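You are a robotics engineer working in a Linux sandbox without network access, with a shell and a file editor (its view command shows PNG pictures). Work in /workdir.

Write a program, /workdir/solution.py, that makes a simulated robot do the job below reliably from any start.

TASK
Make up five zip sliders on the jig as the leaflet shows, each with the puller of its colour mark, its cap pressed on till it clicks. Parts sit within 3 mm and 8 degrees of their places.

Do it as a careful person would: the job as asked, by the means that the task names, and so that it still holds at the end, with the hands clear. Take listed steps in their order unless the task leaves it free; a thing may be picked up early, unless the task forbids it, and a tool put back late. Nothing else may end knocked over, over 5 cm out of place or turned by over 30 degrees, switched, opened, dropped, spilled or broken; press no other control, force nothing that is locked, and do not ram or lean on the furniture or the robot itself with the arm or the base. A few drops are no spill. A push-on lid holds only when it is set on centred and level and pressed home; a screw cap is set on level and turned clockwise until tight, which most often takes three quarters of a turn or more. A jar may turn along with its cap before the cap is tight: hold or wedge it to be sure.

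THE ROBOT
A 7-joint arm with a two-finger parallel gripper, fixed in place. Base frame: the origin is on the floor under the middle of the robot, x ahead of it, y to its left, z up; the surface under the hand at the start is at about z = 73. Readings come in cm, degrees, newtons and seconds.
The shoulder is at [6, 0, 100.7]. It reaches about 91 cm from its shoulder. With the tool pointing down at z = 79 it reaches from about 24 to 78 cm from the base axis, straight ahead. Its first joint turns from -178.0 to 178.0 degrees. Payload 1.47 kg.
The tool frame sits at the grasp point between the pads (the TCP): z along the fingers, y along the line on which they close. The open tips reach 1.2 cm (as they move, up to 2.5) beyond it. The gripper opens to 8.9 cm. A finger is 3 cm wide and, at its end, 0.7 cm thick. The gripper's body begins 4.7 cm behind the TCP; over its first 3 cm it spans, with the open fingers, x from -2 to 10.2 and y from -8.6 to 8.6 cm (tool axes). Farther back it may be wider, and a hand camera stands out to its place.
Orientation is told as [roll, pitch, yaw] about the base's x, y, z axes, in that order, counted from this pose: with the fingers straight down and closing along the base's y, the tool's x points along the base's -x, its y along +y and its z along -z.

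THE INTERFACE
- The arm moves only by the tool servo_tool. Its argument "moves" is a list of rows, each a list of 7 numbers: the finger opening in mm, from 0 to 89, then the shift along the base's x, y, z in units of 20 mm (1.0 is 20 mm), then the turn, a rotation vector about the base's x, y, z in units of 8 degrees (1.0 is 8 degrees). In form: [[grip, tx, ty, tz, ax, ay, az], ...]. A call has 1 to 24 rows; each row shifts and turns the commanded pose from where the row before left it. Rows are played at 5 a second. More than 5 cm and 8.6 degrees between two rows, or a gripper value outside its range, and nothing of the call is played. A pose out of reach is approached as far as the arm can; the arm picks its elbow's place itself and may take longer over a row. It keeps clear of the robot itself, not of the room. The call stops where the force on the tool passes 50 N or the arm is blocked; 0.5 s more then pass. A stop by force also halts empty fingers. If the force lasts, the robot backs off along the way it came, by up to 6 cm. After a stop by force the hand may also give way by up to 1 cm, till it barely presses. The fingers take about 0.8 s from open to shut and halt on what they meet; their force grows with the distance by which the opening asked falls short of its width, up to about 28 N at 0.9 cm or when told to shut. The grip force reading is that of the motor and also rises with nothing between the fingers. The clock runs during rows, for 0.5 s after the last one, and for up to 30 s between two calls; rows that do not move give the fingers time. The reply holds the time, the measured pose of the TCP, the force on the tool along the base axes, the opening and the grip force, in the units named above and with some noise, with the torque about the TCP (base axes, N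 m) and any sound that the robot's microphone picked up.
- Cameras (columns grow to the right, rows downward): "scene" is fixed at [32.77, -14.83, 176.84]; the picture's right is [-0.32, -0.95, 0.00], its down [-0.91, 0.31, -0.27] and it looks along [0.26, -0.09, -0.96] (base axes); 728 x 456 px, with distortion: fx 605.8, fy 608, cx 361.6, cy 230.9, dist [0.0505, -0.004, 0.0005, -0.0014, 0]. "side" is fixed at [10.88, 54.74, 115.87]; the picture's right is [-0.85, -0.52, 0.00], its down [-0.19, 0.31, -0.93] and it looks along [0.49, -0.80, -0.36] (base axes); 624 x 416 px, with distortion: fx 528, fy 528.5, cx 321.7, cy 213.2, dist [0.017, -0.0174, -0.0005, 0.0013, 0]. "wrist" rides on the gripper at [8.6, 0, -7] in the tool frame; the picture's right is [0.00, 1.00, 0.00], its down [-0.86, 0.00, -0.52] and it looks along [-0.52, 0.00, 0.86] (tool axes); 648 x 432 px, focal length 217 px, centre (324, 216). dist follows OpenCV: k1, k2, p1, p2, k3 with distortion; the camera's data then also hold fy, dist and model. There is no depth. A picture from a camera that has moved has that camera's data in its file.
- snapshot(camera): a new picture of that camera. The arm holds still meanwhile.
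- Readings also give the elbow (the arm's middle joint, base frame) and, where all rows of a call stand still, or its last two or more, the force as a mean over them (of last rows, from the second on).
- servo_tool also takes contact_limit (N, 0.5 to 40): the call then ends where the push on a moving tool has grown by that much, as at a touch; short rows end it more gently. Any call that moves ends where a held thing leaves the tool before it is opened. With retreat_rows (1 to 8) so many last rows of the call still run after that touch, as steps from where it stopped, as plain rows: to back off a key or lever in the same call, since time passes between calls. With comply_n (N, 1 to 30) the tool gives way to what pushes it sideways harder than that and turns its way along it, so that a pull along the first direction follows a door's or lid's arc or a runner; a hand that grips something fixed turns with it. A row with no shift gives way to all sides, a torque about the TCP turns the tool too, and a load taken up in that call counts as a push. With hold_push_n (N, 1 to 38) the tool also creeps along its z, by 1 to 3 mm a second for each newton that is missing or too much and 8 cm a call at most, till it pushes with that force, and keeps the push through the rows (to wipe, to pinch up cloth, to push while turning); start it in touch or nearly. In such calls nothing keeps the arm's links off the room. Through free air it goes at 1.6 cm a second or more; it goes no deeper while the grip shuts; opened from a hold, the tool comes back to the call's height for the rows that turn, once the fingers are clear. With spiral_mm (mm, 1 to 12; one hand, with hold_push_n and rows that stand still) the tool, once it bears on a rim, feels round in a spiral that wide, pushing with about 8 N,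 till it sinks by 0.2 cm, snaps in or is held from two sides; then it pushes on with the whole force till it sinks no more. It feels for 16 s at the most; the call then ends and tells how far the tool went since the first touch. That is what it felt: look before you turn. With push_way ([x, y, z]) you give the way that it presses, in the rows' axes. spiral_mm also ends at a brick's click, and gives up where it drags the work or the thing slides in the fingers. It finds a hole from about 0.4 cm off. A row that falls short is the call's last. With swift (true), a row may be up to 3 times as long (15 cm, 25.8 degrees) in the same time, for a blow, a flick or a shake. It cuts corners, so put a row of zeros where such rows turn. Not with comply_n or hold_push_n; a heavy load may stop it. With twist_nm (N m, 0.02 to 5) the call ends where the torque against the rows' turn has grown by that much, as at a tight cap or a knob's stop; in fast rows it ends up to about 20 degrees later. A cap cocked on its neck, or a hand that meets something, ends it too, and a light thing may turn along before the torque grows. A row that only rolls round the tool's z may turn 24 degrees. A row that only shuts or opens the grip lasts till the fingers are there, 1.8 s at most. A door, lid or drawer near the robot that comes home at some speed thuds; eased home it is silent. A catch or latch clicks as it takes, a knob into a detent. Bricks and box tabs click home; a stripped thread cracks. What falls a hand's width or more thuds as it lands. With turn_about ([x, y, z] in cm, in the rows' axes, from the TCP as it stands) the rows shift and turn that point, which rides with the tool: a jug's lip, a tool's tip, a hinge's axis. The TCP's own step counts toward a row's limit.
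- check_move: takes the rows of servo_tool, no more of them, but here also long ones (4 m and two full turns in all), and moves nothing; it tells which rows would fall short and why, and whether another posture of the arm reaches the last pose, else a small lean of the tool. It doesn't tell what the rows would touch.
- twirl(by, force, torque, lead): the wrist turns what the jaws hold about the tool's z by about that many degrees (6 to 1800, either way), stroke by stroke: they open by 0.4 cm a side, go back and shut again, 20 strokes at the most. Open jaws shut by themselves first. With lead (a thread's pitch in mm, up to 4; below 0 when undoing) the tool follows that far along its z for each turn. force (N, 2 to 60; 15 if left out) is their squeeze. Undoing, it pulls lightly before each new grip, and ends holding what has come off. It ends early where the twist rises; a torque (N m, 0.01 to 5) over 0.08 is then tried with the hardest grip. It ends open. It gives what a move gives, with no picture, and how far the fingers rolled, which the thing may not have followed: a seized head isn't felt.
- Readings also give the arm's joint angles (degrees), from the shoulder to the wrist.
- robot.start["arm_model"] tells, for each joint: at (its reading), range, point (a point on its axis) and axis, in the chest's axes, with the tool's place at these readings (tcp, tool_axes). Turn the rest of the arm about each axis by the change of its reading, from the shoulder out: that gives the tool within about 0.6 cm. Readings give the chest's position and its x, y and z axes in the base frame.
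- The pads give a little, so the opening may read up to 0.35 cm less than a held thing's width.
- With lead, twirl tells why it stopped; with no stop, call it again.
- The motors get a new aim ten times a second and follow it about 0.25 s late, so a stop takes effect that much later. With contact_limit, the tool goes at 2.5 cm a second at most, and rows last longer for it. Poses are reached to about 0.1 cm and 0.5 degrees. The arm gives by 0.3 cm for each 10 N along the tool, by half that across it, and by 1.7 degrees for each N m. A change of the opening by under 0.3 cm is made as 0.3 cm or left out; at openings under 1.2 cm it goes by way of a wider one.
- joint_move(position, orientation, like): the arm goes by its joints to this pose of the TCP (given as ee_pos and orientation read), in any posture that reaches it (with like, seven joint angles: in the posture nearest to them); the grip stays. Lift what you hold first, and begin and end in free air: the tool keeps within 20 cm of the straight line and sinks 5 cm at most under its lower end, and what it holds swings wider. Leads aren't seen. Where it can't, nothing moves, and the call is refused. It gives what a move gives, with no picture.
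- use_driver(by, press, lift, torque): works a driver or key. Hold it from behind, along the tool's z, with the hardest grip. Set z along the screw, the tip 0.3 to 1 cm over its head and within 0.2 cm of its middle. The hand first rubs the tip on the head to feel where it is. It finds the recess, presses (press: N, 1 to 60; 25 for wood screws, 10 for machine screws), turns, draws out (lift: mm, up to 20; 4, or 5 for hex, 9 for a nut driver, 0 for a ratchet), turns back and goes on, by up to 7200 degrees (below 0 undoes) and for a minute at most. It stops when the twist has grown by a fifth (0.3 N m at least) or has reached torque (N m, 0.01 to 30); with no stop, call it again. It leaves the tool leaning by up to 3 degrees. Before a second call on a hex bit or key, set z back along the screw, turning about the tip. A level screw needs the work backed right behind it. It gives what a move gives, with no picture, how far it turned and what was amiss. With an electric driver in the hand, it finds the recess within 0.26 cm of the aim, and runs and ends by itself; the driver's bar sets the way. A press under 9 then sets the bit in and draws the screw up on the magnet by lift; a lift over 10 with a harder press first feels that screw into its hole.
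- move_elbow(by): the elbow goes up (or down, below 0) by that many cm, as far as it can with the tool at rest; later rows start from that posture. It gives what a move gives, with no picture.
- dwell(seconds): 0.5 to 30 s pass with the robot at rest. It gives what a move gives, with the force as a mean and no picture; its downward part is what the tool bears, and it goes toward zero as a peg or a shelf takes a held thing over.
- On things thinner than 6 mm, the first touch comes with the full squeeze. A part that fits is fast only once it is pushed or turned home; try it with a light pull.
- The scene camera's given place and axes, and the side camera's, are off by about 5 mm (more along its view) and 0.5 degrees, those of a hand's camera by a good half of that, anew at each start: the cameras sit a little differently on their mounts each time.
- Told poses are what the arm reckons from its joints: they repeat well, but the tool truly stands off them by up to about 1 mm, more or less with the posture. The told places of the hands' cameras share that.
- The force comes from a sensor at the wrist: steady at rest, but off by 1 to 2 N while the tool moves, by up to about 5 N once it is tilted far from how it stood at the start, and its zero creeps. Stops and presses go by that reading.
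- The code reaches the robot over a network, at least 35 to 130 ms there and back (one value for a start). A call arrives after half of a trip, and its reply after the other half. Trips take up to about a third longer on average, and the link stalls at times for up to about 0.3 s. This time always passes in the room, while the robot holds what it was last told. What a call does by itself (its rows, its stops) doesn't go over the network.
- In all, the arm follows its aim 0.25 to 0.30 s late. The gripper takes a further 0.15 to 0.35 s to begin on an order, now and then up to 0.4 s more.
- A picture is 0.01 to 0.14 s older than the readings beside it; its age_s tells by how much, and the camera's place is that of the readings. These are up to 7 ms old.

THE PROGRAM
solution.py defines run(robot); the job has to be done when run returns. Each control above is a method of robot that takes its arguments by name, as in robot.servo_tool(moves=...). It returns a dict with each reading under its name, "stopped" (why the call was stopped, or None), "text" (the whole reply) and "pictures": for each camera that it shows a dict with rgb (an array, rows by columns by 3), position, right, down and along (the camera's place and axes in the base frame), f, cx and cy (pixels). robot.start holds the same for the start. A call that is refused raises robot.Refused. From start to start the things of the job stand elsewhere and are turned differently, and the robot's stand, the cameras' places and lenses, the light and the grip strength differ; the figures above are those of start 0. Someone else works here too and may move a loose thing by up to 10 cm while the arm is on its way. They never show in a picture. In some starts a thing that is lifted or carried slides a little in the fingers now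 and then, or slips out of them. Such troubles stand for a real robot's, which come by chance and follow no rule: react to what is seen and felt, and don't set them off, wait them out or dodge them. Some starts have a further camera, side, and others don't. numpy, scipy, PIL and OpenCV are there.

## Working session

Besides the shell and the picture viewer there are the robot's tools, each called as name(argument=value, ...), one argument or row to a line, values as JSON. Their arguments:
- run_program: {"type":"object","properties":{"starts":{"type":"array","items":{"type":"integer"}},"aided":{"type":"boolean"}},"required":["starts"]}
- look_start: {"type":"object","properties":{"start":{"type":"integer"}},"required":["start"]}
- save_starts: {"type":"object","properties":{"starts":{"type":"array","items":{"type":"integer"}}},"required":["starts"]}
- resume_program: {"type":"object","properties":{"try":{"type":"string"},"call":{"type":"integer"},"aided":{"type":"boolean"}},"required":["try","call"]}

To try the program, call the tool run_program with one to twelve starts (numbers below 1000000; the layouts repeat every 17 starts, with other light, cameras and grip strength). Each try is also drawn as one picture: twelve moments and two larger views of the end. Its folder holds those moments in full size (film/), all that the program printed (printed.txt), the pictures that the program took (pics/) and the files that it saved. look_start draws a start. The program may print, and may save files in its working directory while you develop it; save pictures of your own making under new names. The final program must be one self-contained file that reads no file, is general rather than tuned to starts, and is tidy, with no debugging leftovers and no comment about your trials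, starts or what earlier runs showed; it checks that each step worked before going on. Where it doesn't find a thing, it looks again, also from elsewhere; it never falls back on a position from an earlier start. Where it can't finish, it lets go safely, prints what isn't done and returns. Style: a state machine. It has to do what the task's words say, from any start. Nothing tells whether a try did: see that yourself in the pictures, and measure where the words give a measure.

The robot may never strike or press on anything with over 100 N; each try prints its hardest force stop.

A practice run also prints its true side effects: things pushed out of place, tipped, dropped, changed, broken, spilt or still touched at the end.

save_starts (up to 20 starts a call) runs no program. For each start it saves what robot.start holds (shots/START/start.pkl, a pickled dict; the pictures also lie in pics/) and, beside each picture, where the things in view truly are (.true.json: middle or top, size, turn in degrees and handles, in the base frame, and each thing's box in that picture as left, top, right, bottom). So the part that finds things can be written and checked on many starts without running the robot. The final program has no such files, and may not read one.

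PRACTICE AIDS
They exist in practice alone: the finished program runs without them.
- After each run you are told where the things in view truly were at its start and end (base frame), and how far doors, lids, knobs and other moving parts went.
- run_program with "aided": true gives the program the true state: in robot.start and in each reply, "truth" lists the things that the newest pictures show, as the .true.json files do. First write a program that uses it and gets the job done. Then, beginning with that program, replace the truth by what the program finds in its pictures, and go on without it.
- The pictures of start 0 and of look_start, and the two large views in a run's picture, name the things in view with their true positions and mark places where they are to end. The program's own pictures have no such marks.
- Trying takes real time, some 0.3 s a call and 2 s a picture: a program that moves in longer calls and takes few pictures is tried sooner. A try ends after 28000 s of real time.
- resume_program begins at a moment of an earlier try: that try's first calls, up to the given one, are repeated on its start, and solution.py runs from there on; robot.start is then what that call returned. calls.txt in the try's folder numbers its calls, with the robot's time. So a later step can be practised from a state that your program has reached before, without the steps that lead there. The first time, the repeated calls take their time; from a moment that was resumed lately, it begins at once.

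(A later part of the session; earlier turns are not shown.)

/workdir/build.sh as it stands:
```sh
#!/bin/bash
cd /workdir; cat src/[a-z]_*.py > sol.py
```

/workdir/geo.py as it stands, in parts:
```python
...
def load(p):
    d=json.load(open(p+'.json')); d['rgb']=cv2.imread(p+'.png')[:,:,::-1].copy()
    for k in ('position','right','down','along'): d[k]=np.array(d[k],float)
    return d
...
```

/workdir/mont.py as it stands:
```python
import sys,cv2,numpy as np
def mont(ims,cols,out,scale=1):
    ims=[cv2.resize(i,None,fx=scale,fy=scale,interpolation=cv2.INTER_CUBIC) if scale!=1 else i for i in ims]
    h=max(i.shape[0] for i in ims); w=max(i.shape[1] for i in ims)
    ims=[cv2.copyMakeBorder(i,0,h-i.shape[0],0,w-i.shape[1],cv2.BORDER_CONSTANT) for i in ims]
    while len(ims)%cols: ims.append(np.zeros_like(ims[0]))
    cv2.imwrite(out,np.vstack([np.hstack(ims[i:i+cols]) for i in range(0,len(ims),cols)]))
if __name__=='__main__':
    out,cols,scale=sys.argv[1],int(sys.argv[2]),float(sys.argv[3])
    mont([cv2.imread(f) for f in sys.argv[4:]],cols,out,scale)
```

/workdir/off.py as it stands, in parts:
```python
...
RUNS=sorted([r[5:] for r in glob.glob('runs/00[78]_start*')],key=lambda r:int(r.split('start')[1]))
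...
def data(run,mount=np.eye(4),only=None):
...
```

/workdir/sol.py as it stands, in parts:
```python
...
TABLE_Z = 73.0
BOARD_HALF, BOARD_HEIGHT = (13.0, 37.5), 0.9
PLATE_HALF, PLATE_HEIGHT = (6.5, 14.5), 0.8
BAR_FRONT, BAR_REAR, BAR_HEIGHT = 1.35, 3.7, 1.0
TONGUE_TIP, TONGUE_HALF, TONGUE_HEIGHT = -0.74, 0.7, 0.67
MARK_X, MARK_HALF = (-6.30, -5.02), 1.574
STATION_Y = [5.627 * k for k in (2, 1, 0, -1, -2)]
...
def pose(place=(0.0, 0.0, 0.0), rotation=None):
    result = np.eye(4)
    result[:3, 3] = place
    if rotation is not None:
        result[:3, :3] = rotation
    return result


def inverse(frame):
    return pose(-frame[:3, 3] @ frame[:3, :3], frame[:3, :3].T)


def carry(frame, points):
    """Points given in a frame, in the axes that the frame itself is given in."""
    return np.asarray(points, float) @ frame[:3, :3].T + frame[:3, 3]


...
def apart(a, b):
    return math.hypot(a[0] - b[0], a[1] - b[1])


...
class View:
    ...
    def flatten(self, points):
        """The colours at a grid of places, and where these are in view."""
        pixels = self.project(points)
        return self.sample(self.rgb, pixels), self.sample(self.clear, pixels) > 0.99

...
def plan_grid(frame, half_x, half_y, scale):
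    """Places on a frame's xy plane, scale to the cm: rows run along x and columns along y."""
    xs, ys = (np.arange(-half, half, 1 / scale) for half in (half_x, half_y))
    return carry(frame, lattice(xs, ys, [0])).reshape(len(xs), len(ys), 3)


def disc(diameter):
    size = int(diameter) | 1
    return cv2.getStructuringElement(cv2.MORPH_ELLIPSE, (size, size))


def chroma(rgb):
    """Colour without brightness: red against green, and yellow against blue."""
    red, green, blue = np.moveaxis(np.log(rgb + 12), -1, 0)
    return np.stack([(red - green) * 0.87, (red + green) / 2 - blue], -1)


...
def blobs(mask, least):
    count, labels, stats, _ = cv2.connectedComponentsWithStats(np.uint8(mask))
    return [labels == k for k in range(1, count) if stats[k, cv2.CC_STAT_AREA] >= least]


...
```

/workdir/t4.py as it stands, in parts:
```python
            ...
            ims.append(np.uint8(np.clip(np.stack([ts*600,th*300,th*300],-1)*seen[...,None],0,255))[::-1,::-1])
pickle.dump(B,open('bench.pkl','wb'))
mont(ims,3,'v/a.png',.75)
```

View /workdir/v/a.png

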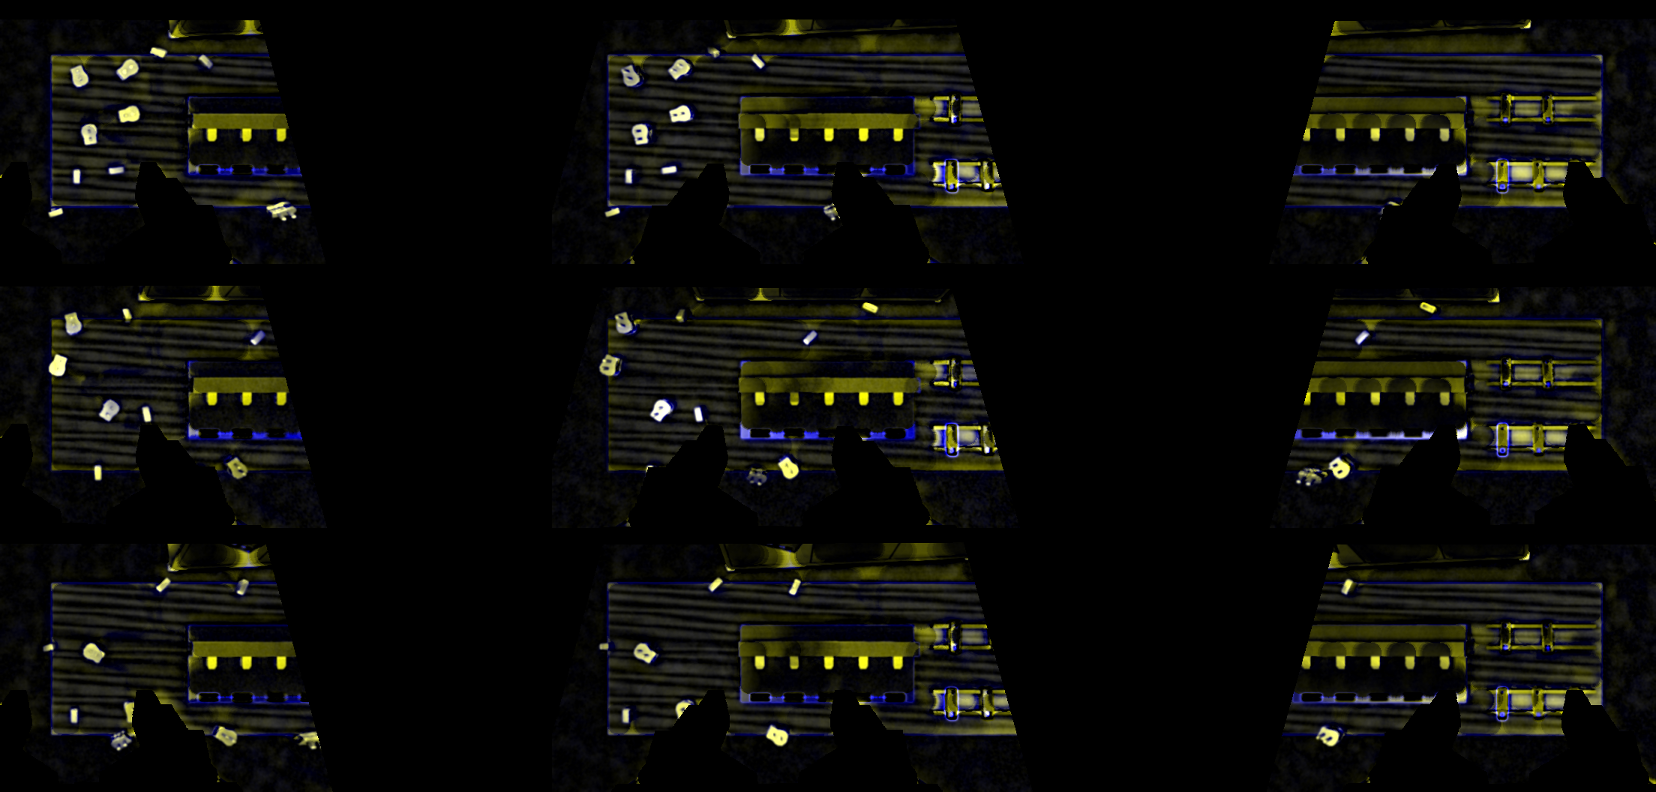

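```bash
cd /workdir && cat > src/e_bench.py <<'E'
@dataclass
class Bench:
    """Where the fixtures stand, and so how high the ground is at any place."""
    jig: np.ndarray
    board: np.ndarray
    leaflet: np.ndarray
    rails: list = field(default_factory=list)

    def station(self, number):
        return self.jig @ pose((0, STATION_Y[number], 0))

    def blocks(self):
        """Boxes as (frame on the top face, half length, half width)."""
        bar = self.jig @ pose(((BAR_FRONT + BAR_REAR) / 2, 0, BAR_HEIGHT))
        tongue = pose(((BAR_FRONT + TONGUE_TIP) / 2, 0, TONGUE_HEIGHT))
        return ([(self.board, *BOARD_HALF), (self.jig, *PLATE_HALF),
                 (bar, (BAR_REAR - BAR_FRONT) / 2, PLATE_HALF[1])]
                + [(self.station(k) @ tongue, (BAR_FRONT - TONGUE_TIP) / 2, TONGUE_HALF)
                   for k in range(len(STATION_Y))] + self.rails)

    def height(self, points, margin=0.0, extra=()):
        points = np.asarray(points, float)
        top = np.full(points.shape[:-1], self.board[2, 3] - BOARD_HEIGHT)
        local = carry(inverse(self.leaflet), points)
        behind = local[..., 0] + margin
        top = np.where((behind > 0) & (abs(local[..., 1]) < 23), top + 1 + 1.8 * behind, top)
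        for block in [*self.blocks(), *extra]:
            top = np.where(within(block, points, margin), np.maximum(top, block[0][2, 3]), top)
        return top


def within(block, points, margin=0.0):
    frame, half_x, half_y = block
    local = (points[..., :2] - frame[:2, 3]) @ frame[:2, :2]
    return (abs(local[..., 0]) < half_x + margin) & (abs(local[..., 1]) < half_y + margin)


def metal_spots(view, bench, ignore):
    """Patches of bare metal on the mat, the board or the jig, as (place, area)."""
    scale = 8
    grid = plan_grid(bench.board, BOARD_HALF[0] + 12, BOARD_HALF[1] + 12, scale)
    ground = bench.height(grid)
    grid[..., 2] = np.minimum(ground, bench.jig[2, 3] + BAR_HEIGHT)
    rgb, seen = view.flatten(grid)
    rgb = cv2.GaussianBlur(rgb, (0, 0), 0.8)
    board, plate, bar, *tongues = bench.blocks()[:8]
    seen &= bench.height(grid, 0.5) < bench.jig[2, 3] + BAR_HEIGHT + 0.01
    seen &= carry(inverse(bench.leaflet), grid)[..., 0] < np.where(ground > TABLE_Z + 0.5, -0.3, 9)
    for block in [*tongues, *ignore]:
        seen &= ~within(block, grid, 0.7)
    shine, colour = np.log(np.minimum(rgb[..., 0], rgb[..., 2]) + 12), chroma(rgb)

    loose = seen & ~within(plate, grid, 0.7)
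    grounds = [side for side in (loose & within(board, grid), loose & ~within(board, grid))
               if side.sum() > 500]
    metal = loose.copy()
    for side in grounds:
        usual = np.median(colour[side], 0)
        metal &= colour @ usual < 0.62 * usual @ usual
    metal &= cv2.morphologyEx(shine, cv2.MORPH_TOPHAT, disc(3.6 * scale)) > 0.2
    marks = (bench.jig @ pose((MARK_X[0], 0, 0)), MARK_X[1] - MARK_X[0], PLATE_HALF[1])
    for face in (within(plate, grid, -0.3) & ~within(bar, grid, 0.7), within(bar, grid, -0.3)):
        plain = face & seen & ~within(marks, grid, 0.3)
        floor = cv2.erode(np.where(plain, shine, 9).astype(np.float32), disc(3.2 * scale))
        floor = cv2.dilate(np.where(plain, floor, 0).astype(np.float32), disc(3.6 * scale))
        metal |= face & seen & (floor > 0) & (shine > floor + 0.35)

    metal = cv2.morphologyEx(np.uint8(metal), cv2.MORPH_OPEN, disc(3))
    spots = []
    for blob in blobs(cv2.morphologyEx(metal, cv2.MORPH_CLOSE, disc(5)), 0.45 * scale ** 2):
        place = grid[blob].mean(0)
        place += (view.eye - place) * 0.9 / (view.eye[2] - place[2])
        if blob.sum() < 20 * scale ** 2:
            spots.append((place, blob.sum() / scale ** 2))
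    return spots


E
./build.sh; cat > t5.py <<'E'
from off import *
import time
B=pickle.load(open('bench.pkl','rb')); ims=[]
for r in RUNS:
    j,m,b,l=B[r]; d=data(r,m); t=time.time(); bench=S.Bench(j,b,l)
    ign=[(j@S.pose((x,y,0)),2.9,1.2) for x,y in((-6.6,-20.5),(-6.6,-26.4),(-6.6,-32.4),(4.4,-21),(4.4,-27.9))]
    sp=[S.metal_spots(v,bench,ign) for v in d['first']+d['survey']]
    out=[]; used=set()
    for tr,_ in d['parts']:
        a=[]
        for k,s in enumerate(sp):
            h=[(i,x) for i,x in enumerate(s) if S.apart(x[0],tr['centre'])<2]; used|={(k,i) for i,_ in h}
            if h: a.append('%.1f'%sum(x[1] for _,x in h))
        out.append(tr['name'][0].replace('z','S').replace('s','c')+('t' if tr['tilt'] else '')+':'+','.join(a))
    print(r[9:].ljust(2),' '.join(out),'| FP',[(k,*(x[0]-j[:3,3])[:2].round(1).tolist(),round(float(x[1]),1)) for k,s in enumerate(sp) for i,x in enumerate(s) if (k,i) not in used],round(time.time()-t,1))
E
python t5.py
```

```text
1  c:4.5,3.4,3.8 c:3.1,2.9,2.9 c:3.4,3.5,3.7 c:3.1,2.9,3.1 St:2.8,7.5,2.5 S:8.6,8.9,8.6 S:13.1,10.5,13.0 c:3.0,2.8,3.0 S:9.8,0.9 St:7.2,2.7,2.5,7.2 | FP [(0, 1.2, 40.3, 0.6), (0, 23.5, -26.5, 3.8), (0, 23.7, 19.7, 3.6), (1, -22.3, 7.2, 0.6), (2, -22.4, 35.0, 0.8), (2, -6.5, -21.5, 1.8), (2, 0.6, 40.4, 0.7), (3, -22.2, 5.0, 0.7)] 1.0
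2  c:3.6,3.2,3.3 ct:1.6,3.9,1.3 S:8.3,8.7,8.5 S:8.2,8.2,8.0 S:8.9,8.5,8.8 S:8.9,8.3,8.8 c:3.1,2.8,3.0 c:2.9,3.0,2.8 ct:3.0,3.0,2.5 St:7.6,9.7,3.6,1.0 | FP [(0, 23.5, -27.8, 6.9), (2, -22.1, 33.3, 0.8), (2, -5.9, -21.6, 0.7), (3, -22.0, 3.3, 1.0)] 1.0
3  c:2.6,2.6,3.0 ct:3.5,2.6,2.9 S:9.9,9.2,9.5 c:3.3,3.0,3.1 c:3.1,3.1,3.0 St:5.7,7.7,4.3 c:3.2 St:4.6,7.6,5.1 St:0.8,4.2,1.0 S:10.1,2.6 | FP [(0, 21.4, 24.7, 1.4), (0, 23.7, -21.2, 4.0), (1, -22.9, 4.8, 1.1), (2, -22.8, 35.2, 1.0), (2, -22.5, -18.9, 0.8), (2, -6.5, -21.6, 1.8), (2, 2.7, -14.7, 0.9), (3, -23.0, 5.3, 0.6)] 0.9
4  c:3.8,3.8,3.7 c:3.0,2.7,2.8 c:2.8,2.8,2.8 c:2.9,2.8,5.4 S:10.6,8.7,11.2 S:9.1,8.3,9.1 c:3.0,3.2,2.7 S:9.2,8.4,8.8 St:6.0,0.7 St:7.6,3.3 | FP [(0, 23.5, -16.0, 5.3), (0, 24.0, 30.2, 2.6), (2, -5.9, -21.6, 0.8)] 0.9
6  c:3.3,2.3,3.8 c:2.6,1.0,2.5 St:6.2,6.2,5.4 c:2.7,2.7,2.6 c:2.6,2.8,2.6 c:3.1,2.7,2.8 S:9.0,8.2,8.4 S:9.4,11.1,8.3 S:10.6,11.2,5.7 St:6.2,3.6,8.5 | FP [(0, 23.0, -26.2, 8.2), (0, 24.4, -24.9, 0.8), (2, -6.7, -21.5, 2.4), (2, 2.5, -14.7, 2.0), (3, -14.3, 11.6, 0.5)] 1.0
7  c:3.1,2.9,3.1 c:3.3,2.9,3.0 c:3.5,2.9,3.0 S:10.6,9.2,13.0 S:9.6,8.9,9.2 c:3.4,3.2,3.0 S:8.4,9.9,9.0 St:4.7,6.8,2.5 c:2.3,3.0,3.0,3.2 S:9.9 | FP [(0, 17.6, -10.7, 4.6), (0, 17.6, -1.0, 0.6), (0, 23.1, -21.4, 11.2), (1, -22.0, 5.9, 0.8), (2, -22.4, -18.2, 0.8), (2, -22.4, 35.5, 0.9), (2, -6.8, -21.5, 2.3), (3, -22.3, 5.4, 1.2)] 0.9
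8  ct:3.2,2.5,3.1 c:2.7,1.4,2.8,2.8 ct:0.6,2.0,0.8 S:9.5,9.1,8.8 S:11.9,9.3,12.5 S:9.6,8.2,9.2 c:3.4,2.8,3.0 c:2.6,3.9,0.7 St:6.8,3.2,8.3 S:10.0,8.1,10.9,12.0 | FP [(0, 16.9, -14.2, 3.3), (0, 22.8, -22.8, 9.0), (0, 22.1, 23.8, 0.6), (2, -21.3, -17.9, 0.5), (2, -6.4, -21.5, 2.1), (2, 2.7, -14.9, 0.7), (3, 16.8, -19.0, 0.6)] 0.9
9  ct:3.1,3.5,2.3 c:2.9,2.8,2.8 S:8.6,8.4,8.4 c:3.7,2.9,4.2 St:5.6,7.6,7.3 c:5.0,3.9,3.2 c:3.3,2.8,2.9 S:1.4,3.2 S:9.5,6.4,10.6,10.6 St:7.4,4.6,6.9,5.2 | FP [(0, 22.1, 26.5, 0.7), (0, 23.9, -19.4, 3.9), (2, -6.0, -21.6, 0.9), (3, -22.2, 3.3, 0.6)] 1.0
10 c:3.7,3.6,3.5,3.7 c:3.8,3.5,3.6 ct:1.6,1.9,1.4 S:9.1,8.3,8.8 c:3.2,2.8,2.9 S:9.8,4.6,4.7 c:3.5 St:7.3,6.8 S:11.4,10.4,11.7,12.7 St:6.5,4.9 | FP [(0, 20.3, 19.0, 0.9), (0, 23.5, -27.0, 5.4)] 1.0
11 c:3.8,4.3,3.4,3.9 c:2.9,2.7,2.8 St:5.7,7.9,5.3 S:10.2,9.8,9.8 c:3.0,3.0,2.9 c:3.3,3.1,2.9 S:9.8,8.7,9.2 c:3.7,2.1,1.9 St:4.0,5.7,4.8 St:7.8,7.5,6.7,4.4 | FP [(0, 22.5, -26.0, 11.8), (1, -22.9, 3.9, 1.0), (2, -22.9, 37.1, 0.8), (2, -6.6, -21.5, 1.9), (3, -23.0, 7.4, 0.5)] 0.9
12 c:2.9,2.8,2.9 c:2.8,1.5,2.9,3.0 S:10.0,8.3,11.5 St:6.7,7.9,4.5 c:3.2,3.2,3.0 c:3.4,3.1,3.2 c:3.2,3.3,3.0 St:2.9,7.1,4.0 S:10.8,1.5 S:9.8,11.2,4.7,10.9 | FP [(0, 22.4, 25.9, 0.5), (0, 23.9, -19.8, 3.1), (1, -22.4, 7.6, 0.5), (2, -22.8, -16.8, 0.7), (2, -22.7, 35.0, 1.2), (2, -13.5, 40.6, 0.5), (2, -6.6, -21.5, 2.4), (2, 2.7, -14.9, 0.5), (3, -22.9, 5.5, 0.8)] 1.0
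13 c:2.8,2.4,2.8,2.8 ct:1.0,1.8,0.6 c:3.6,3.1,3.2 St:6.9,8.0,6.3 c:3.3,3.0,2.8 S:9.8,8.4,9.4 St:4.5,7.1,3.6 ct:1.3 St:4.9 St:8.4,5.9,6.9,5.8 | FP [(0, 22.8, -27.7, 9.4), (0, 23.8, -26.2, 0.5), (2, -9.9, 40.2, 0.7), (2, -6.6, -21.5, 2.2)] 1.0
14 ct:2.7,2.7,2.2 c:3.0,2.4,3.0 S:11.5,9.4,7.9 S:11.6,9.5,12.6 S:9.1,8.2,9.0 S:9.4,8.1,9.2 c:4.5,3.5,4.9 St:5.8 c:2.8 c:3.4,4.5,0.7 | FP [(0, 17.4, -13.4, 5.6), (0, 17.4, -3.5, 1.5), (0, 23.0, -24.0, 8.2), (2, -6.8, -21.5, 2.5)] 1.0
15 c:2.8,2.6,3.0 c:2.9,2.8,2.9 c:2.9,2.8,2.9 S:9.0,8.4,9.0 ct:3.0,3.8,3.4 S:8.8,8.7,9.0 St:5.9,4.0,6.3 St:7.3 c:4.1,4.6,5.1 S:10.2,11.1,11.5,12.2 | FP [(0, 23.5, 30.2, 5.5), (0, 23.3, -16.0, 1.5), (2, -6.4, -21.5, 2.1), (2, 18.9, -15.7, 4.0)] 1.0
16 c:2.4,0.8,2.5 S:8.1,8.1,8.1 c:2.6,1.2,2.8 S:10.8,9.6,11.3 c:3.0,2.6,2.9 S:9.5,8.5,9.2 ct:4.2,3.4 S:8.8,8.0,10.2,15.6 c:3.6,2.3,4.0 S:4.9,7.8,10.3 | FP [(0, 23.5, -25.1, 5.3), (1, -21.7, 6.8, 0.5), (2, -22.4, 35.6, 0.6), (2, -6.7, -21.5, 1.9), (2, 2.6, -14.7, 1.2), (3, -21.8, 5.3, 1.0)] 1.0
```

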